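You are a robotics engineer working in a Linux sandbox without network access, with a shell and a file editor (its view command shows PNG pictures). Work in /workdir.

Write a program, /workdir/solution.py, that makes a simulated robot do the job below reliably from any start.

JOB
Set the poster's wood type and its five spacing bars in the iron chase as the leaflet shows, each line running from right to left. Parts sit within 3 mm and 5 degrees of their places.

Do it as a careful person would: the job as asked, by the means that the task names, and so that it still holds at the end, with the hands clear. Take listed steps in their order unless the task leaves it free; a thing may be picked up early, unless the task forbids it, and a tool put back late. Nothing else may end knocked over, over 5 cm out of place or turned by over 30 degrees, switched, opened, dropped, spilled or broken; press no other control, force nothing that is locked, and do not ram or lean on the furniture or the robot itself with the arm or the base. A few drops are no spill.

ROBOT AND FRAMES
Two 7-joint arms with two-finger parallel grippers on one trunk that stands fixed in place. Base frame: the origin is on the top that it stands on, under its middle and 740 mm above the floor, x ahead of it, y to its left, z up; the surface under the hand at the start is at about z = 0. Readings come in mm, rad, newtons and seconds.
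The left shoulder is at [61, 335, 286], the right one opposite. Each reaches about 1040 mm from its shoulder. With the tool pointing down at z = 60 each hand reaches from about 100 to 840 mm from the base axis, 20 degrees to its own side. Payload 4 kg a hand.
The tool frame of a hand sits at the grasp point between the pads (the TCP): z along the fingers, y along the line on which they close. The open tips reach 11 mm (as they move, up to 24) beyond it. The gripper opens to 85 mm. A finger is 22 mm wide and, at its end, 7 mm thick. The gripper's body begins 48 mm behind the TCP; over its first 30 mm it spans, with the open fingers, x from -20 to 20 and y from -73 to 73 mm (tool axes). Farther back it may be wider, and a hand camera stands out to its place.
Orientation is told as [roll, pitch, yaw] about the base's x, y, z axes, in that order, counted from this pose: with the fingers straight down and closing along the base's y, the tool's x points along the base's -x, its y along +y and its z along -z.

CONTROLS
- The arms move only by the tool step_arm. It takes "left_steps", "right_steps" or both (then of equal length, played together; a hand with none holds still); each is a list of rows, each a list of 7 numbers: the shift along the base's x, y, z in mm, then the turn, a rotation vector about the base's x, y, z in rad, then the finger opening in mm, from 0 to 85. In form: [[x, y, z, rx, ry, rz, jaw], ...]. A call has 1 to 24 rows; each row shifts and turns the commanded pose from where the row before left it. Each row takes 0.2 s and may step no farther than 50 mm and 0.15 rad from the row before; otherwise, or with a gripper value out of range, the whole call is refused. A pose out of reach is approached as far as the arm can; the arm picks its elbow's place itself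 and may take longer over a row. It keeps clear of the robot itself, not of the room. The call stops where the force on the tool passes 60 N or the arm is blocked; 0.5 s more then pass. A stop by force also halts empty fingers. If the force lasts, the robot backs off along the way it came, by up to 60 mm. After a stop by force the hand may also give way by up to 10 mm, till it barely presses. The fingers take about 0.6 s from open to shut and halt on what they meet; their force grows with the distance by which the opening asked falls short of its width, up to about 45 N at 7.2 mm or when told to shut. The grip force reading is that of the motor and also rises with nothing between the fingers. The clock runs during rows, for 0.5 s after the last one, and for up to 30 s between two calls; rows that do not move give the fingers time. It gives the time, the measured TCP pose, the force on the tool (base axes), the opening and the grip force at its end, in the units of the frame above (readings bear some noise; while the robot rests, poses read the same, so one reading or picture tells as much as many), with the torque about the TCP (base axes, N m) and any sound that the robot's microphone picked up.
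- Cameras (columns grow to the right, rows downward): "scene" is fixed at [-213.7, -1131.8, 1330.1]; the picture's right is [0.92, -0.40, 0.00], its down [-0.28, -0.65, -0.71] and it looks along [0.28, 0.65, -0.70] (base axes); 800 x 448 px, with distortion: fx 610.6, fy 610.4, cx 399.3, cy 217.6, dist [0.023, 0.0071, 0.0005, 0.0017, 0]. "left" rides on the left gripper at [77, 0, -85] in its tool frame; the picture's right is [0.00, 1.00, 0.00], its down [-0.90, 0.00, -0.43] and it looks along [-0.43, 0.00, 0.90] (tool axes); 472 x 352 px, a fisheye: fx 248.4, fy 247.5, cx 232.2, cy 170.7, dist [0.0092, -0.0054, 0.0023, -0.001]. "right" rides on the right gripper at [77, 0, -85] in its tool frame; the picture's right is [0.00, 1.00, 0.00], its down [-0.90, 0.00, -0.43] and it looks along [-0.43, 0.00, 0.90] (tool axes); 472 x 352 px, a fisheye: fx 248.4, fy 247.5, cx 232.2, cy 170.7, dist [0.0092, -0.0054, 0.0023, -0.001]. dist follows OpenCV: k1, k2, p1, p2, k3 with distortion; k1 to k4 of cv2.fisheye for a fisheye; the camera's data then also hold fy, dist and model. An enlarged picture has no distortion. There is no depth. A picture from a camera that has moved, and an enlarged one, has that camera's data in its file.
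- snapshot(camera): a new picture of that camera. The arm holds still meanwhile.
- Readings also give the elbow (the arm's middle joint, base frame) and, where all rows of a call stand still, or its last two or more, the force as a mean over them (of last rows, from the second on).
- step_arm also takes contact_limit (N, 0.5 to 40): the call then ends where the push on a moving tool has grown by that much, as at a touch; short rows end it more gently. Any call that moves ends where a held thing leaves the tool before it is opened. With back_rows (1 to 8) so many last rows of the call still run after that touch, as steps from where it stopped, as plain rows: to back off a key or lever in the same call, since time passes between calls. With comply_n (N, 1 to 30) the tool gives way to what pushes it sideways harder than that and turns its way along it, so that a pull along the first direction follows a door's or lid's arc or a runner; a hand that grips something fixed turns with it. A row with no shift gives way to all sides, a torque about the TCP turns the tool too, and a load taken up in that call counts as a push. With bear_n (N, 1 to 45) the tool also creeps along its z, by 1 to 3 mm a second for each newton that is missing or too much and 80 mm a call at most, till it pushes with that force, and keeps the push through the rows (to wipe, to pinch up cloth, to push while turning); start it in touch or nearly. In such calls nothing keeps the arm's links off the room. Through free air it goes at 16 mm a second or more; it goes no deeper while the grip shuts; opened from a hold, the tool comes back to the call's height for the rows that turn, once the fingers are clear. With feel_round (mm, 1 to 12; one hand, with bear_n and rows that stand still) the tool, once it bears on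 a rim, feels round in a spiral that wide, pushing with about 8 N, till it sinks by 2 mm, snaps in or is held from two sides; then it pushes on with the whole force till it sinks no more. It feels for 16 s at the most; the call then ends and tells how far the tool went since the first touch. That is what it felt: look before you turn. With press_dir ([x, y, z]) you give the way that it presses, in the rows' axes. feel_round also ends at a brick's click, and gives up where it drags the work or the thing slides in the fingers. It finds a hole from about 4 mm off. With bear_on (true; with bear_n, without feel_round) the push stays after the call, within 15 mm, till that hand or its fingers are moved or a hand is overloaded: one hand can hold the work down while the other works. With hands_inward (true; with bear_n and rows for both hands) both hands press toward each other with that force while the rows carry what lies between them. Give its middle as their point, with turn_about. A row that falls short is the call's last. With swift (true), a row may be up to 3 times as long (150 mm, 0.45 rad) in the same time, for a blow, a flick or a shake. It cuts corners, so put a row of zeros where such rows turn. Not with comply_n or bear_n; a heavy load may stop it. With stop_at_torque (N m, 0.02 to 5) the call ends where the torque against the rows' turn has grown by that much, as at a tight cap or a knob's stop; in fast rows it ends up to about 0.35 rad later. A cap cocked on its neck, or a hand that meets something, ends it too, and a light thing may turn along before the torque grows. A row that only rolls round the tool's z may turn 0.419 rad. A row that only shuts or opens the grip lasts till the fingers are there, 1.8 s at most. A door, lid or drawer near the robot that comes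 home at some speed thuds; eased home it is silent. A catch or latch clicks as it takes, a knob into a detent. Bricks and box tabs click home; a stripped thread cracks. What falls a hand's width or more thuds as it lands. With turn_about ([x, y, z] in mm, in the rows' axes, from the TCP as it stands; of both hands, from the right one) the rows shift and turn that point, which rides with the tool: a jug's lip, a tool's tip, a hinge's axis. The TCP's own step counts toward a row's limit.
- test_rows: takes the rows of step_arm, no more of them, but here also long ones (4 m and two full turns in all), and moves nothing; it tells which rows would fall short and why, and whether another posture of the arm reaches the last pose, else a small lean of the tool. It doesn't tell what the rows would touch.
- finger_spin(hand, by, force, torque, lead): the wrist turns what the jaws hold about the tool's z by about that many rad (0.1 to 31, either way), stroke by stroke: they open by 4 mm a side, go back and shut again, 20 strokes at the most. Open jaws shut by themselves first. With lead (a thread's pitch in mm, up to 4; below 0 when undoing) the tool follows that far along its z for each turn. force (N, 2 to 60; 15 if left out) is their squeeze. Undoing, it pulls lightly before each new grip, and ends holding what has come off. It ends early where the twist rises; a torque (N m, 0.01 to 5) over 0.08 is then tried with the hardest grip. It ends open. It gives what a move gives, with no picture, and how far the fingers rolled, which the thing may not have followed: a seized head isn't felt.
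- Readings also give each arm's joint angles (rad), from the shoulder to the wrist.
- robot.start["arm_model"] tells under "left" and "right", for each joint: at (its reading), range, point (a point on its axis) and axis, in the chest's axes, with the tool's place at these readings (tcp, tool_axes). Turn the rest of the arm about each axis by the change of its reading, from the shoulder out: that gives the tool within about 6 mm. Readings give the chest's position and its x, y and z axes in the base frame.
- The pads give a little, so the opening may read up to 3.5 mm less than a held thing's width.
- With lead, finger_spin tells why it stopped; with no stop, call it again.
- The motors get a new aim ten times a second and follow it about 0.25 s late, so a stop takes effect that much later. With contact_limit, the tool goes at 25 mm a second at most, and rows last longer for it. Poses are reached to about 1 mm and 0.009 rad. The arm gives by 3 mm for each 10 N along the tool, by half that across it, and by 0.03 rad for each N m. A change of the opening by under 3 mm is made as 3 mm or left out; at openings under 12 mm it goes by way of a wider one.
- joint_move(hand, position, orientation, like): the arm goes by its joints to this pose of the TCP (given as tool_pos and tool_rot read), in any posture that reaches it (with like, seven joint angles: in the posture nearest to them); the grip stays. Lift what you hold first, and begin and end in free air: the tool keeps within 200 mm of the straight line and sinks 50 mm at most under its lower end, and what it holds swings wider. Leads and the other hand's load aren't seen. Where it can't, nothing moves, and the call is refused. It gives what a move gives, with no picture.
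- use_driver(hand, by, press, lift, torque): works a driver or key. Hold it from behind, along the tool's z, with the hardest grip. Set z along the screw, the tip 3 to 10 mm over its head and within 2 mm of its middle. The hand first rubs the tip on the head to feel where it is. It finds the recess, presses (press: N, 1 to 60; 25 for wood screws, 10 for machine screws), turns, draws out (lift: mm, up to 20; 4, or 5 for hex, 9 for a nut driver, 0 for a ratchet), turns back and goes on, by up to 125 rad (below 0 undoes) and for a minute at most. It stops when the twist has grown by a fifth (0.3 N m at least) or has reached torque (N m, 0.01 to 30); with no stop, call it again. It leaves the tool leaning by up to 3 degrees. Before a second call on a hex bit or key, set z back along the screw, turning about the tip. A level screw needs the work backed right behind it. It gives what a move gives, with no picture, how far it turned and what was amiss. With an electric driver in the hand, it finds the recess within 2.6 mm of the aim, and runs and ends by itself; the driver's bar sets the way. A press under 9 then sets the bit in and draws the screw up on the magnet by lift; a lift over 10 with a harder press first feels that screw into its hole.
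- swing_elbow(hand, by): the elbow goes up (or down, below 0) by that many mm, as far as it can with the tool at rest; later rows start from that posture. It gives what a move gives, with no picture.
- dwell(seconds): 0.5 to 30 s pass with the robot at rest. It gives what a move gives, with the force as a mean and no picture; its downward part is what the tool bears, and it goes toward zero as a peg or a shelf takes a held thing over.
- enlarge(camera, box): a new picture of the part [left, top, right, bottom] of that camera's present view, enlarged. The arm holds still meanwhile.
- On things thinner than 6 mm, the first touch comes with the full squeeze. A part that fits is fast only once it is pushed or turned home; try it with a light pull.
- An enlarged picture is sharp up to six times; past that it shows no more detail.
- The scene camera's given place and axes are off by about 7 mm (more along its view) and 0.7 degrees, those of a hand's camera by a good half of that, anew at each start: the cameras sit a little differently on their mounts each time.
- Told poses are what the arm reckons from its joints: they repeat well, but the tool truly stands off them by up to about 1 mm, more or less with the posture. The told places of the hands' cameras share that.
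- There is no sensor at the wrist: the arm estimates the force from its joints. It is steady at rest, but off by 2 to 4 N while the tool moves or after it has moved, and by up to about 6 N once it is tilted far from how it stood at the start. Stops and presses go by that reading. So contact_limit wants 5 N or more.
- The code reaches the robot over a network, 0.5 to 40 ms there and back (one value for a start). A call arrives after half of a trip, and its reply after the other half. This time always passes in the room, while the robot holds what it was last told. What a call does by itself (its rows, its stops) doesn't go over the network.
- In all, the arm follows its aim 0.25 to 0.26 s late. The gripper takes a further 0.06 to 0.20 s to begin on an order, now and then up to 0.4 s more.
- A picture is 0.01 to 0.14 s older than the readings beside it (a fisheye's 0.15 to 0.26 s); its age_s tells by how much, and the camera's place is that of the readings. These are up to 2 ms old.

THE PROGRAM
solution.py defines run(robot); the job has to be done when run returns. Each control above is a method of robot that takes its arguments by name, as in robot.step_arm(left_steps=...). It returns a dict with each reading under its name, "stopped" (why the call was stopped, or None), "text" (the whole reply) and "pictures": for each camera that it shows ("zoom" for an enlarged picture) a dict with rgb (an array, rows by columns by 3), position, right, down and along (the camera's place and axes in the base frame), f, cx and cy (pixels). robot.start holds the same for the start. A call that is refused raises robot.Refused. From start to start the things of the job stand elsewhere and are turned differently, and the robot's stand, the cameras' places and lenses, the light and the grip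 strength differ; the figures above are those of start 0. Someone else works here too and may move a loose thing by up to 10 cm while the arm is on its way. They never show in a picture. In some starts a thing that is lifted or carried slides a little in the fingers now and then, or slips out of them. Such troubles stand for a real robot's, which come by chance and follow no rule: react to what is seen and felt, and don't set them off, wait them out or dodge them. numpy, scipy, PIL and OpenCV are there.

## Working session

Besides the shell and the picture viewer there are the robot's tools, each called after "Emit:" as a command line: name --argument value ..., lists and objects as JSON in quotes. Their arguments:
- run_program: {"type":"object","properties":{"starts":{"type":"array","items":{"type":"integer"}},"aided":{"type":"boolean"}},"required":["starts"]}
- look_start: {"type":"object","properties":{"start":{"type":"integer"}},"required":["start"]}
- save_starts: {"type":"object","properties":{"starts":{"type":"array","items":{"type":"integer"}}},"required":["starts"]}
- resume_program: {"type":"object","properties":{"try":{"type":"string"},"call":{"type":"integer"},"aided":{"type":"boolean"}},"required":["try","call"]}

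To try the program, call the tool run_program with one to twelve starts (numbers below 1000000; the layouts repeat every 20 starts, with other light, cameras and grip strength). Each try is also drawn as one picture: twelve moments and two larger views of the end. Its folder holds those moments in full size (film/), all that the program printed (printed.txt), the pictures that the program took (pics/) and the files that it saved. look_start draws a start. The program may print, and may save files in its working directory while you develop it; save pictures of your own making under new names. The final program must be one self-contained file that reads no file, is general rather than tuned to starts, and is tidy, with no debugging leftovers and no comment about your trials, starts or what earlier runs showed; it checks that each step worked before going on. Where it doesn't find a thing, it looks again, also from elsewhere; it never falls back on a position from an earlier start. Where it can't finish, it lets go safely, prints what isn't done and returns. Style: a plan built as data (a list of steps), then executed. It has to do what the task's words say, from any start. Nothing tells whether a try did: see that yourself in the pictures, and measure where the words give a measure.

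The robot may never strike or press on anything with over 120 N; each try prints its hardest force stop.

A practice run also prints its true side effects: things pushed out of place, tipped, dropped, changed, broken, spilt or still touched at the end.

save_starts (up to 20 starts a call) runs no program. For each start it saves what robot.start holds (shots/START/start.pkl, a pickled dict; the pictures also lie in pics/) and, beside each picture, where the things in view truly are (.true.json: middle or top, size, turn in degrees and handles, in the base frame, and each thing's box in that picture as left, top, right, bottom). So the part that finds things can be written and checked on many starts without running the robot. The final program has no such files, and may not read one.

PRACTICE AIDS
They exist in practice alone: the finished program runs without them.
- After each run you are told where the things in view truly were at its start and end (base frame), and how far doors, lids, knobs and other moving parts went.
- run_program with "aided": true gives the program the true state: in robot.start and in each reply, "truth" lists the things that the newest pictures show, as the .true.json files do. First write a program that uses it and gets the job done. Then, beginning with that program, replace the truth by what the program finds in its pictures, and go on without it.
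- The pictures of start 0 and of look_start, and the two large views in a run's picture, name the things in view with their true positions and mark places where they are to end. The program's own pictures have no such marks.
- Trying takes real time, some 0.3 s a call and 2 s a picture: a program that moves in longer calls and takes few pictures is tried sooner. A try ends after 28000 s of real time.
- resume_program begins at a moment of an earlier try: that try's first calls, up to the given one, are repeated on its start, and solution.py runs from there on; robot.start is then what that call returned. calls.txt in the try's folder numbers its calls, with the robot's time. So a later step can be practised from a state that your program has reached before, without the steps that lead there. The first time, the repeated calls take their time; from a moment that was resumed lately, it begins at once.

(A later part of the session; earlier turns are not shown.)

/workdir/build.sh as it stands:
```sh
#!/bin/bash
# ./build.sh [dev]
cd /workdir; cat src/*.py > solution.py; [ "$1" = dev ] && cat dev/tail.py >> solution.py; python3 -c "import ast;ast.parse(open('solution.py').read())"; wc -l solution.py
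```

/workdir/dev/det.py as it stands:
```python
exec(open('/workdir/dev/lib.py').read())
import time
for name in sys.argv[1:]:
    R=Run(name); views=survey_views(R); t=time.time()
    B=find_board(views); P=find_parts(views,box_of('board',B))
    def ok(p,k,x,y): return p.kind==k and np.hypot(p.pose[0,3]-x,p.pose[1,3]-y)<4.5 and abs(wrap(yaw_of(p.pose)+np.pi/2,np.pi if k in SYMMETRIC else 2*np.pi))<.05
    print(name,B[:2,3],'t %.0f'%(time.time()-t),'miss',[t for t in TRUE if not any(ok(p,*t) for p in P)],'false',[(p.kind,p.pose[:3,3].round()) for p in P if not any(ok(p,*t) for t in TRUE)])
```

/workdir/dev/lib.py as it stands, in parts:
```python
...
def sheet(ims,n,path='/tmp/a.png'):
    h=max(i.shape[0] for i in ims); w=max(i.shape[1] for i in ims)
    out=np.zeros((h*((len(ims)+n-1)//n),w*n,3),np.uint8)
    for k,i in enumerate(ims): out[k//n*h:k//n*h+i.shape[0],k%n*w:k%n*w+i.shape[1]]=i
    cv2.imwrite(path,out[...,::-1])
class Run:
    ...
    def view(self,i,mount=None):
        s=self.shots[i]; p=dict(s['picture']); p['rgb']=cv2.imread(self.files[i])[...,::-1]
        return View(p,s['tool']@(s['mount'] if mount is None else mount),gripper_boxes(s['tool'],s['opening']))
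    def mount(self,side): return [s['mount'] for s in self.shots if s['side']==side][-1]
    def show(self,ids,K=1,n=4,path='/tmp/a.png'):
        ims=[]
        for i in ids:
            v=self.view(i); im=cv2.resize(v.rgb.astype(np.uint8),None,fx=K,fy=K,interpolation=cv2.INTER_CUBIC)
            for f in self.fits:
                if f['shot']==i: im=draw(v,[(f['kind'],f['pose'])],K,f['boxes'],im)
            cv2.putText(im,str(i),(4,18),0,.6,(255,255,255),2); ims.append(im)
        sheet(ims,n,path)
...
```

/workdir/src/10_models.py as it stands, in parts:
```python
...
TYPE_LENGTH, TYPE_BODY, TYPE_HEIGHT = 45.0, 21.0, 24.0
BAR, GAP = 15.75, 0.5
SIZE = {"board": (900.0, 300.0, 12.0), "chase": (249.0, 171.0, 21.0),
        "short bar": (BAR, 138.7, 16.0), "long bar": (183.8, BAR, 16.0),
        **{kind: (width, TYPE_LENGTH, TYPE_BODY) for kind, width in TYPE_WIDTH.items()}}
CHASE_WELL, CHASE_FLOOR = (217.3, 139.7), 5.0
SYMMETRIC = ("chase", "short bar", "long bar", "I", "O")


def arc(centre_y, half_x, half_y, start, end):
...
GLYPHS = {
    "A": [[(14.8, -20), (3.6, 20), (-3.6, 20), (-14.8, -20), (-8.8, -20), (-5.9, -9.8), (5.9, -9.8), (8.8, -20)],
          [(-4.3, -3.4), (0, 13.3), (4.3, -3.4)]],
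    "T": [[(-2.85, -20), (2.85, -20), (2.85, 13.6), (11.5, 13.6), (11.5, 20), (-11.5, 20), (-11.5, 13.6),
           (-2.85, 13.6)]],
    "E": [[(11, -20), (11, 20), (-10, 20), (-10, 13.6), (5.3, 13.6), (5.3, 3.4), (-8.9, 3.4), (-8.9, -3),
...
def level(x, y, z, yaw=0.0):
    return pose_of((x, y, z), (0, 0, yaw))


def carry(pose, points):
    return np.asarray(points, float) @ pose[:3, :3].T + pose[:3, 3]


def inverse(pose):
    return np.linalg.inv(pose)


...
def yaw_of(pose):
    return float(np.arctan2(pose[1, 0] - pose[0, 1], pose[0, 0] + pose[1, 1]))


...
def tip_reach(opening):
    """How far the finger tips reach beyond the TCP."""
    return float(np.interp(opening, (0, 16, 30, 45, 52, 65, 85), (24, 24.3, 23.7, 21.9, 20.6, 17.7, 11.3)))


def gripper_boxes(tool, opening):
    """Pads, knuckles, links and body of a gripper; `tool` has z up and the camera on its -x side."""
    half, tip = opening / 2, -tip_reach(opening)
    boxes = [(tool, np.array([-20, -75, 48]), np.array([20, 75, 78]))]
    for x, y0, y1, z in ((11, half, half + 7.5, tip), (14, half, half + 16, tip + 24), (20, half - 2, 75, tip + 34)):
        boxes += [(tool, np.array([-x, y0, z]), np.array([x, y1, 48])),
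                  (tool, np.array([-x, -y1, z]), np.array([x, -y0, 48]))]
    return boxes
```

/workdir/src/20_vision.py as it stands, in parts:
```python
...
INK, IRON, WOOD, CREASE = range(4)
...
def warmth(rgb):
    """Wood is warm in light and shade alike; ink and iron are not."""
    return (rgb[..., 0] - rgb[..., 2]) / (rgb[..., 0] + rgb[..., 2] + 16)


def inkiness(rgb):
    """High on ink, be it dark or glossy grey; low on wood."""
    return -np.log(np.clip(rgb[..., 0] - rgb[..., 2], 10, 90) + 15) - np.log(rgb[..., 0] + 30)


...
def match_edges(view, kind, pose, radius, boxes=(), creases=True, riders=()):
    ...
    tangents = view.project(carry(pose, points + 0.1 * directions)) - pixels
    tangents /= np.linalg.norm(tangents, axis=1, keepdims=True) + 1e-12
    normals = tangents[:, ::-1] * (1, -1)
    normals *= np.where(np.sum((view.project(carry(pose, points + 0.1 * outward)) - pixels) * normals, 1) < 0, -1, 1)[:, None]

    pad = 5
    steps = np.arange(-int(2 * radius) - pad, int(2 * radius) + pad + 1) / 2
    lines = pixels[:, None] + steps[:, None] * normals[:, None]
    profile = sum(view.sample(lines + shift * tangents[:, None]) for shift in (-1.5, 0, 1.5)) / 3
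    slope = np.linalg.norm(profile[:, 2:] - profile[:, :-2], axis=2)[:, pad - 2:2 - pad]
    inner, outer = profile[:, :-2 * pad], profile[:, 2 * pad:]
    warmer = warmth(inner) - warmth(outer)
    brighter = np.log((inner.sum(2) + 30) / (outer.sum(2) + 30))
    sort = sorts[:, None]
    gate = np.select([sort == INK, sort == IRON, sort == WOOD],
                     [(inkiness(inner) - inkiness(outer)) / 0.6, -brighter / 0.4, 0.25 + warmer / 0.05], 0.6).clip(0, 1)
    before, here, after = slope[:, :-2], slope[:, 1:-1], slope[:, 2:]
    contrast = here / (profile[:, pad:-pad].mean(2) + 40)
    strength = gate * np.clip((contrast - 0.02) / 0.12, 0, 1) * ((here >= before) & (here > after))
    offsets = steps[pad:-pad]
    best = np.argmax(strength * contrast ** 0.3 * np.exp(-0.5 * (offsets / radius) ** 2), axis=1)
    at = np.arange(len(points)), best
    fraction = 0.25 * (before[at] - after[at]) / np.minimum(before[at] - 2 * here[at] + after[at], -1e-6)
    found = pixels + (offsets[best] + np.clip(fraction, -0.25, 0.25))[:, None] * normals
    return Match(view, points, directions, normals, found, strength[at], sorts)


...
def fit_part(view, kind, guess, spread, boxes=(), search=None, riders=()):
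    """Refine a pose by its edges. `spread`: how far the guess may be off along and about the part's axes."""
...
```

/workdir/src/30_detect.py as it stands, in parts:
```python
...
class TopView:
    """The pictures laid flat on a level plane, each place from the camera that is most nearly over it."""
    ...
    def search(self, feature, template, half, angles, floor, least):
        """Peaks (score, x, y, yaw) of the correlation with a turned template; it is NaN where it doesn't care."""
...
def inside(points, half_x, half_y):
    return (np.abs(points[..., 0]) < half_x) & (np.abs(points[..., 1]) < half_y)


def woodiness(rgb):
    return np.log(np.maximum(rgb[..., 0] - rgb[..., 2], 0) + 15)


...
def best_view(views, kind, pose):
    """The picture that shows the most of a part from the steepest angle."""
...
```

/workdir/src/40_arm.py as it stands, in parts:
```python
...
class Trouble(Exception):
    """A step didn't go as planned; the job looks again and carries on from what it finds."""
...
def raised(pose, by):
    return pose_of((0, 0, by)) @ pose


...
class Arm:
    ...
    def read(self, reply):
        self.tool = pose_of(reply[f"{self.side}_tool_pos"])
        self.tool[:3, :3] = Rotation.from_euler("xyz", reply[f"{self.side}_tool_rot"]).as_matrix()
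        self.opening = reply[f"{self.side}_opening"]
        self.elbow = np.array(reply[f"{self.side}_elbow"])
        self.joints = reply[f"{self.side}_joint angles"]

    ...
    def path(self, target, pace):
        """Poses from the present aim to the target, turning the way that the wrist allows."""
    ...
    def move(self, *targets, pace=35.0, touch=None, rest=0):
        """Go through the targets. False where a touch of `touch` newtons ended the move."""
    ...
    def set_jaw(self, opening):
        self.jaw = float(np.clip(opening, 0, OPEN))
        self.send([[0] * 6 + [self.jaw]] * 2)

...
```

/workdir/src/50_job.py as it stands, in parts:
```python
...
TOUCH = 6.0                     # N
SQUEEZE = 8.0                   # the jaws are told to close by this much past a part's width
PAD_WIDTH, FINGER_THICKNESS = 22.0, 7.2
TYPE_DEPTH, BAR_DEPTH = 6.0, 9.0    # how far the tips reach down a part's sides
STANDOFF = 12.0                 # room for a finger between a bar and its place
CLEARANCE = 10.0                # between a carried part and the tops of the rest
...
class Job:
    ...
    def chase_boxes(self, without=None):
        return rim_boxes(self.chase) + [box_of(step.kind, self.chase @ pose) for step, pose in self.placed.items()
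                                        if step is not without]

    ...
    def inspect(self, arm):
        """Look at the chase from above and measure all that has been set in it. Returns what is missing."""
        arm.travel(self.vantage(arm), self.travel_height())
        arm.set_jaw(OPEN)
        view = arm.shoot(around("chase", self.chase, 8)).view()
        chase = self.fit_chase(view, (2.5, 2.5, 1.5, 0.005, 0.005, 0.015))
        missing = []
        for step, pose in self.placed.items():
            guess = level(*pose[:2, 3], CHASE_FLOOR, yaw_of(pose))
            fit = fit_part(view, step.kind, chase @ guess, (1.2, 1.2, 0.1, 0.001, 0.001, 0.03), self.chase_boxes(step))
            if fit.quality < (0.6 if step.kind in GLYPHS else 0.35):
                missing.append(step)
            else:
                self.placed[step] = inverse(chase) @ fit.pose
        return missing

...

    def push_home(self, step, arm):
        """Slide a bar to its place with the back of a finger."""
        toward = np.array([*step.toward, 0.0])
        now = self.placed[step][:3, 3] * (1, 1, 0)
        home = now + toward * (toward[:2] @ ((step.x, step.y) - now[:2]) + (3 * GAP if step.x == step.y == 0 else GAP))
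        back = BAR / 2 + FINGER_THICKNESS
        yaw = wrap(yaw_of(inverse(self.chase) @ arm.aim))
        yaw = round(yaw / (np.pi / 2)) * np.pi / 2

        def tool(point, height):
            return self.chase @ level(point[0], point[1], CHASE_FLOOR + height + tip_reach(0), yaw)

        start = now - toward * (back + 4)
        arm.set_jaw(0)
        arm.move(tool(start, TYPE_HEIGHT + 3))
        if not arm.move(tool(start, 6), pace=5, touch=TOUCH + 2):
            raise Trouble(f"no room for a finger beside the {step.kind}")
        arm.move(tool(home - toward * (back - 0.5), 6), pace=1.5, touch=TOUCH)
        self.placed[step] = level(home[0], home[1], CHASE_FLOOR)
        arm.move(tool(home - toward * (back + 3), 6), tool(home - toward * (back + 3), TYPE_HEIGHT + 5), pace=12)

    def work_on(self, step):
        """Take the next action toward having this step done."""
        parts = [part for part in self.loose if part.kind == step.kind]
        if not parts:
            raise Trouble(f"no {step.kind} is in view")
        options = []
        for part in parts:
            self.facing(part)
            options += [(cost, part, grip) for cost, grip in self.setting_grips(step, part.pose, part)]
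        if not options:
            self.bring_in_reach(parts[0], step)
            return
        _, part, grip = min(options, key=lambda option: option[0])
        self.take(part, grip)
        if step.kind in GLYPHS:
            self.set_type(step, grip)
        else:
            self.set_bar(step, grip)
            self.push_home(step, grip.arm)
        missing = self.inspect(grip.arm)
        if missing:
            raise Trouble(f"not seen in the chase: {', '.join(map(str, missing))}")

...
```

```bash
cd /workdir; cat runs/015_start2/exp.txt | cut -c1-220
```

```text
[260.2  40.6  67.6] 21.2
   truth [None, None]
   truth [None, None]
down [259.7  59.   58.2] F [-0.2, -0.1, 0.9] T [0.04, 0.17, 0.03] 
   truth [None, None]
down [259.5  59.   52.4] F [0.1, 0.6, 1.1] T [-0.13, 0.2, 0.02] 
   truth [None, None]
down [259.7  59.   49.6] F [0.7, 1.0, 1.4] T [-0.14, 0.37, 0.1] 
   truth [None, None]
down [259.8  59.3  47. ] F [0.1, 0.9, 1.2] T [-0.11, 0.24, 0.03] 
   truth [None, None]
push [260.   57.7  46.8] F [0.4, 1.3, 0.9] T [-0.14, 0.2, 0.02] 
   truth [None, None]
push [260.1  56.5  47. ] F [0.2, 1.4, 0.4] T [-0.17, 0.14, 0.0] 
push [259.9  54.2  46.7] F [-0.2, 1.9, -0.2] T [-0.23, 0.1, -0.04] 
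   truth [None, None]
push [260.   52.8  46.8] F [-0.4, 1.9, -0.4] T [-0.21, 0.14, 0.01] 
push [260.1  51.2  46.9] F [-0.5, 2.1, -0.2] T [-0.29, 0.11, 0.0] 
   truth [None, None]
push [260.1  49.9  47. ] F [-0.3, 2.1, -0.6] T [-0.28, 0.15, -0.03] 
push [260.2  47.9  47. ] F [-0.5, 2.1, -0.1] T [-0.32, 0.11, -0.07] 
   truth [None, None]
push [260.   47.6  47.2] F [-0.7, 4.5, -0.4] T [-0.2, 0.09, -0.09] 
push [260.1  47.4  47.9] F [-1.5, 6.3, -0.6] T [-0.07, 0.08, -0.06] 
   truth [None, None]
push [260.1  47.4  48.2] F [-1.8, 8.3, -0.4] T [-0.04, 0.09, -0.07] 
push [260.2  47.4  49.1] F [-2.1, 9.8, -0.1] T [-0.01, 0.12, -0.07] 
   truth [None, None]
260 197 5 ['[-1.  0.  2.]', '[-1.  1. -0.]', '[-2. -2.  1.]', '[-0.  2.  2.]', '[-2. -0.  1.]']
260 197 8 ['[-0.  1.  2.]', '[-0.  2.  1.]', '[ 0. -0.  1.]', '[-1.  1.  0.]', '[-1.  0. -0.]']
260 60 5 ['[-1.  1.  1.]', '[-1.  1. -1.]', '[ 0. -1. -0.]', '[-0.  0.  1.]', '[-2.  0.  0.]']
260 60 8 ['[-1.  0.  1.]', '[-1.  1. -0.]', '[-1. -0.  0.]', '[-1.  1.  1.]', '[-2.  0. -1.]']
300 130 5 ['[-1.  1.  1.]', '[-0.  2.  1.]', '[-1.  1.  1.]', '[0. 0. 2.]', '[-2. -0.  1.]']
300 130 8 ['[-0.  0.  1.]', '[-0.  1.  0.]', '[ 0. -0.  0.]', '[-0.  1.  2.]', '[-1.  1.  0.]']
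clock: 243.6
left_tool_pos: [201.9, 699.1, 200.3]
left_tool_rot: [-0.003, 0.002, -0.799]
left_ft_force: [1.2, -0.1, 0.1]
left_ft_torque: [-0.06, 0.15, -0.19]
left_opening: 85.2
left_grip_force: 0.1
left_joint angles: [-0.89, 0.335, 0.412, 1.847, -0.154, 0.993, -0.974]
left_elbow: [144.0, 443.1, 682.1]
right_tool_pos: [317.3, 130.3, 100.2]
right_tool_rot: [0.002, -0.002, -1.571]
right_ft_force: [-1.3, 0.7, 0.1]
right_ft_torque: [-0.07, -0.14, 0.09]
right_opening: 0.0
right_grip_force: 28.9
right_joint angles: [0.852, 0.759, -0.358, 1.494, 0.305, 0.944, 0.271]
right_elbow: [254.1, -116.8, 593.0]
right joints allow a turn about the tool's z of: [4.363, -3.316]
chest position: [-0.1, -0.0, 285.8]
chest axes: [[1.0, 0.0, 0.0], [0.0, 1.0, 0.0], [0.0, 0.0, 1.0]]
```

```bash
cd /workdir; ls runs/015_start2/pics | tr '\n' ' '; python3 - <<'E'
import glob,json,cv2,numpy as np
exec(open('/workdir/dev/lib.py').read())
fs=sorted(glob.glob('runs/015_start2/pics/*zoom*.png'))[-12:]
for f in fs:
    j=f[:-4]+'.true.json'
    if os.path.exists(j): print([t for t in json.load(open(j)) if 'short' in str(t)][-1:])
sheet([cv2.resize(cv2.imread(fs[i])[...,::-1],None,fx=.9,fy=.9) for i in (0,1,5,7,9,11)],3)
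E
```

```text
081_zoom.json 081_zoom.png 083_zoom.json 083_zoom.png 085_zoom.json 085_zoom.png 088_zoom.json 088_zoom.png 090_zoom.json 090_zoom.png 092_zoom.json 092_zoom.png 094_zoom.json 094_zoom.png 097_zoom.json 097_zoom.png 100_zoom.json 100_zoom.png 104_zoom.json 104_zoom.png 107_zoom.json 107_zoom.png 110_zoom.json 110_zoom.png 
```

View /tmp/a.png

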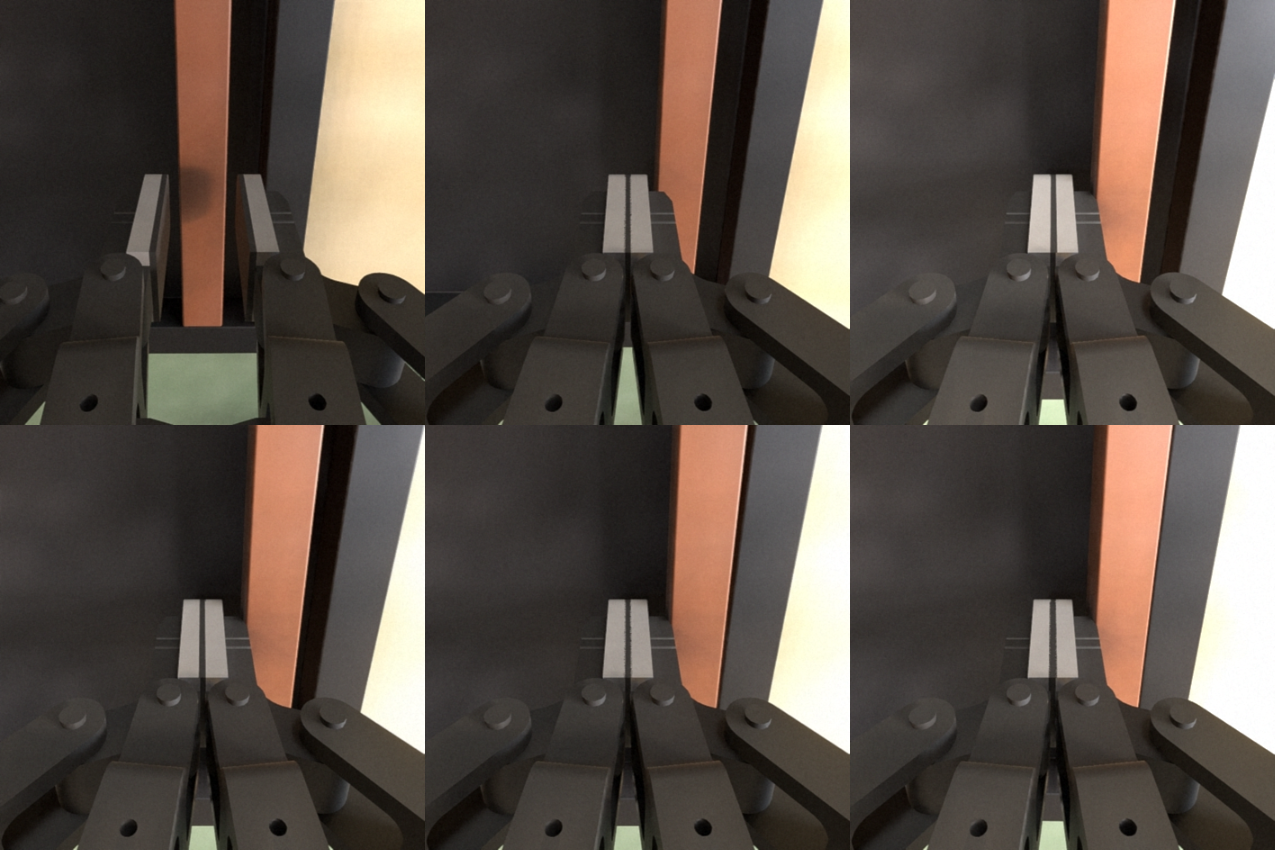

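```bash
cd /workdir; python3 - <<'E'
p='src/10_models.py'; s=open(p).read()
s=s.replace('''    for x, y0, y1, z in ((11, half, half + 7.5, tip), (14, half, half + 16, tip + 24), (20, half - 2, 75, tip + 34)):''','''    for x, y0, y1, z in ((11, half, half + 7.2, tip), (11, half, half + FINGER, tip + 5), (14, half, half + 17, tip + 24),
                         (20, half - 2, 75, tip + 34)):''')
s=s.replace('''SYMMETRIC = ("chase", "short bar", "long bar", "I", "O")
''','''SYMMETRIC = ("chase", "short bar", "long bar", "I", "O")
PAD_WIDTH, FINGER = 22.0, 12.4  # a finger's width, and its thickness a little above its end
''')
open(p,'w').write(s)
p='src/20_vision.py'; s=open(p).read()
s=s.replace('''    gate = np.select([sort == INK, sort == IRON, sort == WOOD],
                     [(inkiness(inner) - inkiness(outer)) / 0.6, -brighter / 0.4, 0.25 + warmer / 0.05], 0.6).clip(0, 1)''','''    wooden = np.clip((warmth(inner) - 0.06) / 0.08, 0, 1)
    gate = np.select([sort == INK, sort == IRON, sort == WOOD],
                     [(inkiness(inner) - inkiness(outer)) / 0.6, -brighter / 0.4, wooden * np.minimum(0.25 + warmer / 0.05, 1)],
                     0.6 if kind == "chase" else 0.6 * wooden).clip(0, 1)''')
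open(p,'w').write(s)
p='src/50_job.py'; s=open(p).read()
s=s.replace("PAD_WIDTH, FINGER_THICKNESS = 22.0, 7.2\n","").replace("STANDOFF = 12.0","STANDOFF = 17.0")
a=s.index('    def push_home('); b=s.index('    def work_on(')
s=s[:a]+'''    def push_home(self, step, arm):
        """Slide a bar to its place with the back of a finger."""
        toward = np.array([*step.toward, 0.0])
        now = self.placed[step][:3, 3] * (1, 1, 0)
        home = now + toward * (toward[:2] @ ((step.x, step.y) - now[:2]) + (3 * GAP if step.x == step.y == 0 else GAP))
        back = BAR / 2 + FINGER
        yaw = round(yaw_of(inverse(self.chase) @ arm.aim) / (np.pi / 2)) * np.pi / 2

        def tool(point, height):
            return self.chase @ level(point[0], point[1], CHASE_FLOOR + height + tip_reach(0), yaw)

        start = now - toward * (back + 4)
        arm.set_jaw(0)
        arm.move(tool(start, TYPE_HEIGHT + 3))
        if not arm.move(tool(start, 3), pace=5, touch=TOUCH + 2):
            raise Trouble(f"no room for a finger beside the {step.kind}")
        arm.move(tool(home - toward * (back - 2), 3), pace=1.5, touch=TOUCH)
        reached = carry(inverse(self.chase), arm.tool[:3, 3]) + toward * back
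        self.placed[step] = level(*(now + toward * (toward @ (reached - now)))[:2], CHASE_FLOOR)
        arm.move(tool(reached - toward * (back + 6), 3), rest=1)
        arm.move(raised(arm.aim, TYPE_HEIGHT + 3))

'''+s[b:]
s=s.replace("(1.2, 1.2, 0.1, 0.001, 0.001, 0.03), self.chase_boxes(step))","(2, 2, 0.1, 0.001, 0.001, 0.03), self.chase_boxes(step))")
open(p,'w').write(s)
E
cat > /tmp/t.py <<'E'
exec(open('/workdir/dev/lib.py').read())
R=Run('012')
for f in R.fits:
    if f['who'] in('inspect','take','look_in_hand'):
        sp=(2,2,.1,.001,.001,.03) if f['who']=='inspect' else f['spread']
        g=fit_part(R.view(f['shot']),f['kind'],f['guess'],sp,f['boxes'])
        print(f['who'],f['shot'],'%.2f -> %.2f'%(f['q'],g.quality),g.pose[:3,3])
E
python3 /tmp/t.py; python3 dev/det.py 010_start{1,6,7} 012; ./build.sh dev
```

```text
take 14 0.72 -> 0.72 [ 284.89 -152.53   11.85]
look_in_hand 15 0.80 -> 0.80 [259.54  39.91  50.65]
inspect 17 0.57 -> 0.58 [259.89  26.65  17.11]
take 18 0.76 -> 0.76 [285.29 296.19  12.09]
look_in_hand 19 0.98 -> 0.98 [260.54 216.21  50.35]
inspect 27 0.69 -> 0.69 [260.4   26.49  17.46]
inspect 27 0.18 -> 0.15 [259.69 216.1   17.28]
inspect 34 0.58 -> 0.56 [260.1   26.68  17.15]
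010_start1 [306.  30.] t 15 miss [] false []
010_start6 [306.  30.] t 13 miss [] false []
010_start7 [306.  30.] t 13 miss [] false []
012 [300.  30.] t 15 miss [] false []
1268 solution.py
```

Emit:
run_program --starts '[2]'

```text
start 2: the program ran to its end; ended at 599 s after 377 calls; force stops 0; side effects: none; picture: runs/016_start2/film.png
truly, at the start (base frame, mm): iron type chase middle [260.0, 128.0, 23.0], turned -90.0 degrees; short spacing bar middle [285.0, 296.0, 20.0], turned -90.0 degrees; short spacing bar middle [285.0, -152.0, 20.0], turned -90.0 degrees; long spacing bar middle [385.0, 128.0, 20.0], turned -90.0 degrees; long spacing bar middle [433.0, 128.0, 20.0], turned -90.0 degrees; long spacing bar middle [180.0, -272.0, 20.0], turned -90.0 degrees; letter a block middle [250.0, -285.0, 24.0], turned -90.0 degrees; letter t block middle [327.0, 431.0, 24.0], turned -90.0 degrees; letter e block middle [327.0, 363.0, 24.0], turned -90.0 degrees; letter l block middle [250.0, -217.0, 24.0], turned -90.0 degrees; letter i block middle [404.0, -285.0, 24.0], turned -90.0 degrees; letter e block middle [250.0, 431.0, 24.0], turned -90.0 degrees; letter r block middle [250.0, 363.0, 24.0], turned -90.0 degrees; letter o block middle [327.0, -217.0, 24.0], turned -90.0 degrees; letter u block middle [404.0, 363.0, 24.0], turned -90.0 degrees; letter v block middle [250.0, -353.0, 24.0], turned -90.0 degrees
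truly, at the end (base frame, mm): iron type chase middle [260.0, 128.0, 23.0], turned -90.0 degrees; short spacing bar middle [260.0, 228.0, 25.0], turned -90.0 degrees; short spacing bar middle [260.0, 27.0, 25.0], turned -90.0 degrees; long spacing bar middle [382.0, 38.0, 20.0], turned -90.0 degrees; long spacing bar middle [198.0, 128.0, 25.0], turned -90.0 degrees; long spacing bar middle [322.0, 128.0, 25.0], turned -90.0 degrees; letter a block middle [291.0, 52.0, 29.0], turned -90.0 degrees; letter t block middle [290.0, 83.0, 29.0], turned -90.0 degrees; letter e block middle [291.0, 109.0, 29.0], turned -90.0 degrees; letter l block middle [291.0, 135.0, 29.0], turned -90.0 degrees; letter i block middle [291.0, 156.0, 29.0], turned -90.0 degrees; letter e block middle [250.0, 431.0, 24.0], turned -90.0 degrees; letter r block middle [250.0, 363.0, 24.0], turned -90.0 degrees; letter o block middle [327.0, -217.0, 24.0], turned -90.0 degrees; letter u block middle [404.0, 363.0, 24.0], turned -90.0 degrees; letter v block middle [250.0, -353.0, 24.0], turned -90.0 degrees
the long bar isn't where it was
no long bar is in view
the long bar isn't where it was
```

```bash
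cd /workdir; cat > dev/log.sh <<'E'
#!/bin/bash
# compact log: dev/log.sh RUNPREFIX [grep pattern]
f=$(ls -d /workdir/runs/$1*|head -1)/dev.txt
sed 's/stopped in row.*/STOP/; s/ elbow.*//; s/-0\.0 /0 /g; s/ 0\.0 / 0 /g; s/fit //' $f | grep -E "${2:-.}" | cut -c1-${3:-170}
E
chmod +x dev/log.sh; dev/log.sh 016 "fit_chase|look_in|take .* shot|send|seat \[|set:|TROUBLE|text|parts|inspect .* shot|END" 210 | tail -92
```

```text
   send 26 right [260.5 127.5 38.8 | -0.2 0 -90.2] F [-0.2 -0.8  1.8] open 45.2 STOP
   send 39 left [260.0 127.8 38.7 | 0.1 0.3 -89.7] F [-0.6  0.1 -0.1] open 45.2 STOP
   parts 19 short bar(285,295,12,90) short bar(284,-152,12,90) E(250,431,11,-90) U(404,363,12,-90) I(405,-286,12,90) L(250,-216,11,-91) R(327,-352,11,-90) V(250,-352,11,-90) E(405,-218,11,-90) T(327,431,12,-90)
   take short bar shot 14 q0.78 [0.5 0.6 0.4 | 0 0 -0.3]
   look_in_hand short bar shot 15 q0.93 [0.6 0.1 -1.4 | 0 0 -0.2]
   fit_chase chase shot 16 q1.00 [-0.8 1.1 0 | 0 0.0 -0.2]
   seat [-17.0 -0.2 0.4 | 0.1 0 0.0]
   send 62 right [261.3 47.9 43.9 | 0.2 -0.4 179.8] F [-0.6  2.2 -1.2] open 0 STOP
   fit_chase chase shot 17 q1.00 [0.4 -0.7 0.3 | 0 0.1 -0.2]
   set: s(0.7,0.2,-0.1)
   take short bar shot 18 q0.78 [-1.2 0.6 0 | 0 0 -0.1]
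   look_in_hand short bar shot 19 q1.00 [0.5 0 -0.5 | 0.1 0 -0.3]
   fit_chase chase shot 20 q1.00 [-0.4 0.3 0.1 | 0 0.0 0.1]
   seat [17.0 -0.4 -0.7 | 0.1 0 -0.2]
   send 86 right [260.6 207.9 44.2 | 0.4 0.4 179.9] F [-0.3 -0.8  1. ] open 0 STOP
   fit_chase chase shot 21 q1.00 [0.1 -0.1 -0.1 | 0 0.0 -0.0]
   set: s(0.7,0.1,0.0) s(-0.0,0.2,0.0)
   take long bar shot 22 q0.00 [0 -3.0 -0.3 | 0 0.0 -0.2]
   TROUBLE take the long bar isn't where it was
   TROUBLE work_on the long bar isn't where it was
   fit_chase chase shot 29 q1.00 [-0.1 0.8 0 | 0.1 0 -0.3]
   set: s(0.7,0.1,-0.0) s(-0.0,0.2,-0.0)
   parts 15 T(327,430,13,-90) !(404,430,12,-90) I(405,-285,12,90) A(250,-285,12,-90) T(327,-285,12,-90) L(250,-217,12,-90) E(405,-218,12,-90) R(249,363,11,-90) E(327,363,11,-90) V(250,-352,11,-91) E(250,430,11,
   take long bar shot 30 q0.87 [-0.4 0 -0.1 | 0 0 0.1]
   look_in_hand long bar shot 31 q0.90 [-0.3 0.9 1.5 | 0 -0.2 0.0]
   fit_chase chase shot 32 q1.00 [0.4 0.2 -0.2 | 0 0 0.2]
   send 133 left [304.9 128.1 49.7 | 0 0.0 89.5] F [ 0.5  0.9 -0.7] open 16.0 STOP
   seat [-0.7 -16.7 1.6 | 0.1 0.1 -0.2]
   send 139 left [301.1 127.5 43.8 | 0.2 0.2 89.9] F [ 0.6  0.3 -1. ] open 0 STOP
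   fit_chase chase shot 33 q1.00 [-0.3 -0.7 -0.1 | 0 0 0.1]
   inspect short bar shot 33 q0.69 [-0.1 0 0 | 0 0.0 0.0]
   set: s(0.6,0.1,-0.0) s(-0.1,0.3,-0.1) l(-0.8,0.4,-0.0)
   TROUBLE work_on no long bar is in view
   fit_chase chase shot 40 q1.00 [-0.1 1.5 0.3 | 0 0 -0.3]
   set: s(0.7,0.1,0.1) s(-0.0,0.3,-0.0) l(0.5,0.4,-0.0)
   parts 16 E(250,431,11,-90) L(249,-217,12,-90) A(250,-285,11,-91) E(404,-218,12,-91) R(250,362,12,-90) T(327,-285,12,-90) T(327,431,11,-90) U(404,362,13,-90) R(327,-353,13,-90) I(404,-286,11,90) O(327,-218,12
   take long bar shot 41 q0.77 [0.4 0.4 -0.6 | 0 0 -0.1]
   look_in_hand long bar shot 42 q0.85 [0 -0.5 1.8 | 0 0.3 0.1]
   fit_chase chase shot 43 q1.00 [0.0 -0.9 0 | 0 0 0.1]
   send 181 left [215.5 127.8 48.3 | 0 0.2 -90.0] F [ 0.4 -0.5 -0.1] open 16.0 STOP
   seat [-0.1 17.1 1.2 | -0.1 0.1 0.1]
   send 187 left [218.7 128.0 44.4 | 0.1 -0.5 -89.9] F [ 2.   0.1 -0.1] open 0 STOP
   fit_chase chase shot 44 q1.00 [0.2 0.6 -0.2 | 0.1 0 0.1]
   set: s(0.6,0.1,-0.1) s(-0.0,0.3,0.1) l(0.7,0.4,-0.0) l(0.3,-0.3,0.0)
   take A shot 45 q0.80 [0.1 0.2 0.3 | 0 0 0.4]
   look_in_hand A shot 46 q0.80 [0.3 0.5 0.6 | -0.2 -0.1 -0.2]
   fit_chase chase shot 47 q1.00 [-0.3 0.3 0.3 | 0 0.0 -0.1]
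   seat [0.2 0.1 2.1 | 0.1 0.2 -0.1]
   fit_chase chase shot 48 q1.00 [0.3 -0.3 -0.3 | 0.1 0 -0.0]
   set: s(0.5,0.0,0.0) s(0.0,0.3,0.0) l(0.3,0.4,-0.0) l(0.4,-0.3,-0.0) A(0.4,0.0,-0.5)
   take T shot 49 q0.98 [0.6 0.1 0 | 0 0 0.2]
   look_in_hand T shot 50 q0.82 [0.2 -1.3 0.8 | 0.1 -0.1 -0.0]
   fit_chase chase shot 51 q1.00 [-0.6 -0.8 0.1 | 0 0.0 -0.1]
   seat [0.4 -0.1 1.7 | 0.1 -0.1 0.2]
   fit_chase chase shot 52 q1.00 [0.5 0.6 0 | 0 0 0.0]
   inspect short bar shot 52 q0.72 [0.0 0 0 | 0 0.0 -0.0]
   set: s(0.5,-0.0,0.0) s(0.0,0.3,0.1) l(0.5,0.4,-0.0) l(0.5,-0.3,0.0) A(0.4,0.1,-0.5) T(-0.5,-0.6,0.1)
   take E shot 53 q0.94 [0 -0.1 0.6 | 0 0 -0.1]
   look_in_hand E shot 54 q0.73 [-0.2 -0.1 -0.1 | -0.1 -0.3 0.0]
   fit_chase chase shot 55 q1.00 [-0.5 -0.5 -0.3 | 0 0.0 -0.0]
   seat [0.7 0.3 1.0 | -0.2 -0.2 -0.0]
   fit_chase chase shot 56 q1.00 [0.3 0.5 0.4 | 0 0.0 0.1]
   set: s(0.5,0.1,0.1) s(0.0,0.3,0.0) l(0.2,0.4,0.0) l(0.5,-0.3,0.0) A(0.4,0.0,-0.5) T(0.3,-0.5,-0.2) E(0.0,0.3,0.4)
   take L shot 57 q0.92 [-0.2 0.5 0.3 | 0 0 -0.1]
   look_in_hand L shot 58 q0.87 [-0.1 0 -0.3 | 0 0 -0.1]
   fit_chase chase shot 59 q1.00 [0.4 0.5 0 | -0.1 0.2 -0.0]
   seat [0.4 0.2 1.7 | 0 -0.2 0.0]
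   fit_chase chase shot 60 q1.00 [-0.3 -0.6 -0.3 | 0 0 0.1]
   set: s(0.5,0.1,0.0) s(0.0,0.3,0.0) l(0.3,0.4,0.0) l(1.3,-0.3,0.0) A(0.6,0.0,-0.4) T(0.7,-0.5,-0.1) E(0.7,0.4,0.4) L(0.8,0.3,0.3)
   take I shot 61 q1.00 [0.4 -0.6 0.7 | 0 0 -0.3]
   look_in_hand I shot 62 q0.94 [-0.3 0.1 0.4 | 0.1 -0.7 -0.0]
   fit_chase chase shot 63 q1.00 [-0.2 0.1 0.3 | 0 0 -0.4]
   seat [1.5 0.5 1.7 | -0.2 0.2 -0.0]
   fit_chase chase shot 64 q1.00 [-0.1 0.4 0 | 0 0 0.1]
   set: s(0.5,-0.1,0.2) s(0.1,0.3,0.0) l(0.5,0.3,-0.0) l(0.5,-0.2,0.0) A(0.7,0.1,-0.3) T(0.8,-0.5,0.0) E(0.8,0.3,0.3) L(1.1,0.4,0.0) I(1.1,0.0,-0.1)
   take E shot 65 q0.97 [-0.7 0.1 0.6 | 0 0 0.2]
   look_in_hand E shot 66 q0.73 [-0.1 0.2 0.1 | 0 -0.5 -0.1]
   fit_chase chase shot 67 q1.00 [-0.4 -0.4 0.3 | 0 0 -0.1]
   seat [1.3 0.1 1.8 | -0.2 0.3 0.0]
   fit_chase chase shot 68 q1.00 [0.5 0.1 -0.3 | 0.1 0 0.0]
   set: s(0.5,-0.0,0.0) s(0.0,0.3,-0.0) l(0.5,0.4,-0.0) l(0.4,-0.2,0.0) A(0.5,0.2,-0.1) T(0.7,-0.4,0.1) E(2.0,0.5,0.3) L(0.8,0.5,0.1) I(1.0,0.2,-0.2) E(0.1,-0.1,-0.4)
   take R shot 69 q0.96 [0.3 0.1 -0.2 | 0 -0.1 0.2]
   look_in_hand R shot 70 q0.84 [-0.1 0.6 0.1 | 0.1 -0.2 -0.1]
   fit_chase chase shot 71 q1.00 [0.1 -0.5 0 | 0 0 -0.1]
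   seat [0.1 -1.3 1.2 | -0.2 0 0.0]
   fit_chase chase shot 72 q1.00 [-0.2 0.8 0.3 | 0 0.0 0.1]
   set: s(0.4,-0.0,0.1) s(0.1,0.3,0.0) l(0.4,0.4,-0.0) l(0.3,-0.2,0.0) A(0.6,0.1,-0.2) T(0.7,-0.4,0.0) E(2.0,0.4,0.3) L(0.8,0.4,0.0) I(1.0,0.1,-0.4) E(0.4,-0.1,-0.1) R(-0.2,-0.9,-0.0)
   take long bar shot 73 q0.32 [1.0 -0.7 0.2 | 0 0 -0.2]
   TROUBLE take the long bar isn't where it was
   TROUBLE work_on the long bar isn't where it was
END t=598 calls=359 real=602
```

```bash
cd /workdir; python3 - <<'E'
exec(open('/workdir/dev/lib.py').read())
R=Run('016'); R.show([22,73,72,25,26,27],0.95,3)
E
```

```text
(no output)
```

View /tmp/a.png

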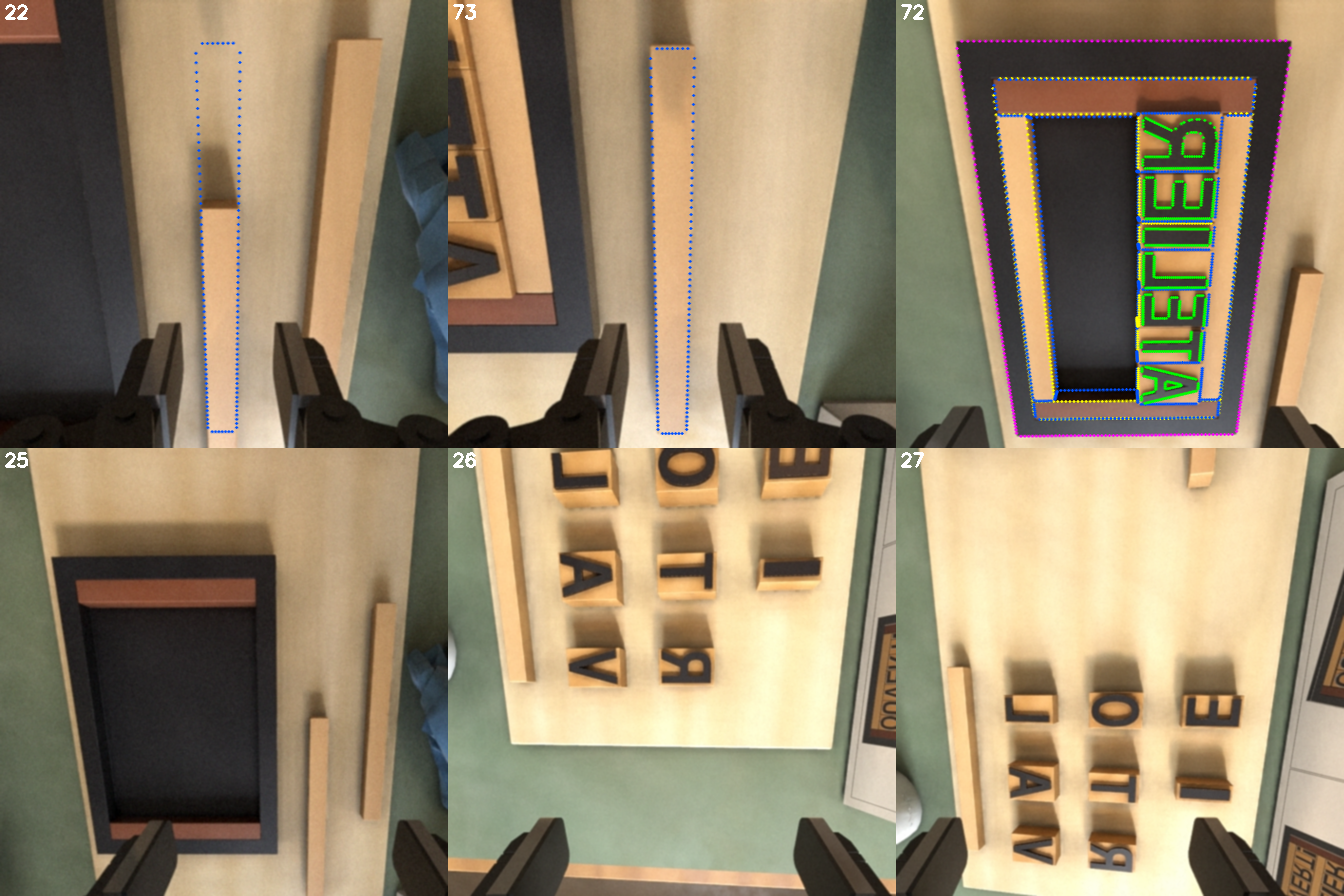

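```bash
cd /workdir; cat > dev/bars.py <<'E'
exec(open('/workdir/dev/lib.py').read())
sets=[(f'010_start{s}',0,[(385,128),(433,128),(180,-272)]) for s in (1,3,4,5,6,7,8)]+[('016',0,[(385,128),(433,128),(180,-272)]),('016',23,[(382,38),(433,128),(180,-272)]),('016',34,[(382,38),(180,-272)])]
for name,i0,T in sets:
    R=Run(name); views=[R.view(i,R.mount(R.shots[i]['side'])) for i in range(i0,i0+6)]
    top=TopView(views,(125,485,-450,510),25,2.5); x,y=np.array(SIZE['long bar'][:2])/2+1
    pk=top.search(woodiness(top.rgb),lambda p:inside(p,x,y),(x+9,y+9),np.radians([87.5,90,92.5,0]),0.02,0.5)
    out=[]; fp=[]
    res=[]
    for s,px,py,yaw in pk[:25]:
        g=level(px,py,12,yaw); f=fit_part(best_view(views,'long bar',g),'long bar',g,(3,3,2,.003,.003,.03),search=5); res.append((s,f.quality,f.pose,g))
    for tx,ty in T:
        m=[r for r in res if np.hypot(r[2][0,3]-tx,r[2][1,3]-ty)<4.5]
        g=level(tx,ty,12,np.pi/2); q=fit_part(best_view(views,'long bar',g),'long bar',g,(3,3,2,.003,.003,.03),search=5).quality
        out.append(('s%.2f q%.2f'%max(m,key=lambda r:r[1])[:2] if m else 'NONE'+str([(round(r[0],2),r[3][:2,3].tolist()) for r in res if abs(r[3][0,3]-tx)<8][:2]))+' (%.2f)'%q)
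    fp=[(round(r[0],2),round(r[1],2),r[2][:2,3].round().tolist()) for r in res if r[1]>.45 and all(np.hypot(r[2][0,3]-tx,r[2][1,3]-ty)>=4.5 for tx,ty in T)]
    tk=['%.2f'%fit_part(R.view(f['shot']),f['kind'],f['guess'],(3,3,1,.003,.003,.04),f['boxes']).quality for f in R.fits if f['who'] in ('take','_exec') and 'bar' in f['kind']] if i0==0 else ''
    print(name[-3:],i0,out,'FP',fp,'take',*tk)
E
python3 dev/bars.py; python3 - <<'E'
p='src/20_vision.py'; s=open(p).read()
s=s.replace("wooden * np.minimum(0.25 + warmer / 0.05, 1)]","wooden * np.clip(0.3 + np.maximum(warmer / 0.04, brighter / 0.2), 0, 1)]")
s=s.replace("for shift in (-1.5, 0, 1.5)) / 3","for shift in shifts) / len(shifts)").replace("    pad = 5\n","    pad, shifts = 5, (-1.5, 0, 1.5) if kind in GLYPHS or riders else (-3, -1.5, 0, 1.5, 3)\n")
s=s.replace("np.clip((contrast - 0.02) / 0.12, 0, 1)","np.clip((contrast - 0.012) / 0.1, 0, 1)")
open(p,'w').write(s)
E
echo; python3 dev/bars.py
```

```text
rt1 0 ['s0.86 q0.94 (0.94)', 's0.80 q0.89 (0.90)', 's0.89 q0.55 (0.55)'] FP [(0.62, 0.65, [309.0, -152.0]), (0.61, 0.64, [263.0, -152.0]), (0.57, 0.52, [255.0, 474.0]), (0.56, 0.48, [355.0, 474.0]), (0.53, 0.46, [254.0, -414.0]), (0.53, 0.46, [356.0, -415.0]), (0.53, 0.5, [440.0, -332.0])] take 0.83 0.22
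rt3 0 ['s0.83 q0.95 (0.95)', 's0.78 q0.91 (0.91)', 's0.91 q0.87 (0.88)'] FP [(0.57, 0.56, [255.0, 470.0]), (0.55, 0.55, [356.0, 470.0]), (0.54, 0.5, [356.0, -414.0]), (0.53, 0.5, [440.0, -331.0]), (0.53, 0.5, [254.0, -413.0])] take 0.88 0.96
rt4 0 ['s0.76 q0.90 (0.90)', 's0.74 q0.79 (0.78)', 's0.83 q0.96 (0.95)'] FP [(0.55, 0.5, [356.0, -414.0]), (0.55, 0.5, [255.0, -414.0]), (0.54, 0.5, [440.0, -330.0]), (0.52, 0.55, [255.0, 470.0]), (0.5, 0.47, [171.0, 344.0])] take 0.91 0.91 0.92
rt5 0 ['s0.84 q0.91 (0.91)', 's0.79 q0.83 (0.83)', 's0.89 q0.93 (0.94)'] FP [(0.57, 0.55, [256.0, 470.0]), (0.56, 0.55, [357.0, 470.0]), (0.54, 0.5, [443.0, -333.0]), (0.54, 0.5, [358.0, -416.0]), (0.53, 0.5, [256.0, -415.0]), (0.51, 0.48, [171.0, 344.0])] take 0.92 0.90
rt6 0 ['s0.79 q0.97 (0.97)', 's0.76 q0.95 (0.95)', 's0.89 q0.94 (0.94)'] FP [(0.71, 0.52, [485.0, -298.0]), (0.58, 0.55, [255.0, 470.0]), (0.57, 0.51, [355.0, 469.0]), (0.56, 0.5, [256.0, -414.0]), (0.55, 0.5, [356.0, -414.0]), (0.55, 0.5, [440.0, -331.0])] take 0.93 0.87 0.96
rt7 0 ['s0.83 q0.75 (0.75)', 's0.79 q0.56 (0.56)', 's0.93 q0.94 (0.95)'] FP [(0.58, 0.54, [255.0, 470.0]), (0.57, 0.51, [356.0, 470.0]), (0.55, 0.5, [254.0, -413.0]), (0.54, 0.5, [440.0, -329.0]), (0.54, 0.5, [356.0, -413.0]), (0.53, 0.67, [262.0, -152.0])] take 0.76 0.91 1.00
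rt8 0 ['s0.87 q0.96 (0.96)', 's0.81 q0.93 (0.93)', 's0.90 q0.92 (0.92)'] FP [(0.56, 0.55, [255.0, 469.0]), (0.56, 0.55, [355.0, 469.0]), (0.54, 0.5, [356.0, -415.0]), (0.54, 0.5, [255.0, -414.0]), (0.52, 0.5, [441.0, -331.0])] take 0.85 0.96 0.94
016 0 ['s0.89 q0.60 (0.59)', 's0.87 q0.91 (0.91)', 's0.77 q0.78 (0.78)'] FP [(0.61, 0.72, [262.0, 295.0]), (0.54, 0.53, [173.0, 344.0])] take 0.78 0.78 0.00 0.87 0.77 0.32
016 23 ['s0.79 q0.54 (0.54)', 's0.80 q0.54 (0.68)', 's0.75 q0.75 (0.76)'] FP [(0.75, 0.71, [237.0, 229.0])] take
016 34 ['s0.87 q0.75 (0.75)', 'NONE[(0.76, [187.5, -152.5]), (0.74, [187.5, -175.0])] (0.00)'] FP [(0.91, 0.91, [320.0, 145.0]), (0.88, 0.84, [432.0, 128.0]), (0.76, 0.78, [236.0, 27.0]), (0.73, 0.73, [236.0, 229.0])] take

rt1 0 ['s0.86 q0.97 (0.97)', 's0.80 q0.92 (0.94)', 's0.89 q0.97 (0.97)'] FP [(0.62, 0.66, [309.0, -153.0]), (0.61, 0.64, [263.0, -152.0]), (0.57, 0.64, [255.0, 470.0]), (0.56, 0.61, [355.0, 470.0]), (0.53, 0.46, [254.0, -414.0]), (0.53, 0.46, [356.0, -415.0]), (0.53, 0.52, [440.0, -332.0])] take 0.78 0.91
rt3 0 ['s0.83 q0.62 (0.97)', 's0.78 q0.96 (0.96)', 's0.91 q0.96 (0.96)'] FP [(0.57, 0.59, [255.0, 470.0]), (0.55, 0.58, [356.0, 470.0]), (0.54, 0.5, [356.0, -414.0]), (0.53, 0.5, [440.0, -331.0]), (0.53, 0.5, [254.0, -413.0]), (0.52, 0.49, [171.0, 346.0])] take 0.95 0.97
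rt4 0 ['NONE[(0.76, [385.0, 132.5]), (0.55, [385.0, -100.0])] (0.95)', 'NONE[(0.74, [432.5, 132.5]), (0.63, [435.0, 100.0])] (0.86)', 's0.83 q0.98 (0.98)'] FP [(0.55, 0.5, [356.0, -414.0]), (0.55, 0.5, [255.0, -414.0]), (0.54, 0.51, [440.0, -330.0]), (0.52, 0.56, [255.0, 470.0]), (0.5, 0.48, [171.0, 344.0])] take 0.93 0.93 0.98
rt5 0 ['s0.84 q0.60 (0.95)', 's0.79 q0.91 (0.91)', 's0.89 q0.97 (0.97)'] FP [(0.57, 0.57, [256.0, 470.0]), (0.56, 0.56, [357.0, 470.0]), (0.54, 0.5, [443.0, -333.0]), (0.54, 0.5, [358.0, -416.0]), (0.53, 0.5, [256.0, -415.0]), (0.51, 0.49, [171.0, 344.0])] take 0.94 0.91
rt6 0 ['s0.79 q0.63 (0.99)', 's0.76 q0.97 (0.97)', 's0.89 q0.99 (0.98)'] FP [(0.71, 0.48, [486.0, -298.0]), (0.58, 0.58, [255.0, 470.0]), (0.57, 0.58, [355.0, 469.0]), (0.56, 0.5, [256.0, -414.0]), (0.55, 0.5, [356.0, -414.0]), (0.55, 0.52, [440.0, -331.0])] take 0.94 0.94 0.96
rt7 0 ['s0.83 q0.62 (0.76)', 's0.79 q0.61 (0.62)', 's0.93 q0.98 (0.98)'] FP [(0.58, 0.59, [255.0, 470.0]), (0.57, 0.57, [356.0, 470.0]), (0.55, 0.5, [254.0, -413.0]), (0.54, 0.51, [440.0, -329.0]), (0.54, 0.5, [356.0, -413.0]), (0.53, 0.7, [262.0, -152.0])] take 0.84 0.97 0.99
rt8 0 ['s0.87 q0.61 (0.60)', 's0.81 q0.96 (0.96)', 's0.90 q0.97 (0.97)'] FP [(0.56, 0.56, [255.0, 469.0]), (0.56, 0.56, [355.0, 469.0]), (0.54, 0.5, [356.0, -415.0]), (0.54, 0.5, [255.0, -414.0]), (0.52, 0.51, [441.0, -331.0]), (0.52, 0.48, [170.0, 345.0])] take 0.87 0.97 0.96
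016 0 ['s0.89 q0.66 (0.67)', 's0.87 q0.95 (0.95)', 's0.77 q0.90 (0.92)'] FP [(0.61, 0.72, [262.0, 295.0]), (0.59, 0.48, [254.0, 467.0]), (0.58, 0.48, [357.0, 467.0]), (0.54, 0.54, [173.0, 344.0]), (0.52, 0.53, [441.0, 382.0]), (0.52, 0.47, [174.0, 383.0])] take 0.76 0.78 0.00 0.97 0.92 0.90
016 23 ['s0.79 q0.58 (0.60)', 's0.80 q0.90 (0.91)', 's0.75 q0.87 (0.87)'] FP [(0.75, 0.58, [237.0, 229.0]), (0.6, 0.57, [254.0, 469.0]), (0.58, 0.57, [357.0, 469.0]), (0.55, 0.5, [328.0, 469.0])] take
016 34 ['s0.87 q0.94 (0.95)', 'NONE[(0.76, [187.5, -152.5]), (0.74, [187.5, -175.0])] (0.00)'] FP [(0.91, 0.93, [320.0, 145.0]), (0.89, 0.95, [320.0, 128.0]), (0.88, 0.92, [433.0, 128.0]), (0.76, 0.78, [236.0, 27.0]), (0.73, 0.74, [236.0, 229.0]), (0.68, 0.76, [276.0, 27.0]), (0.57, 0.58, [257.0, 464.0]), (0.57, 0.49, [357.0, 463.0])] take
```

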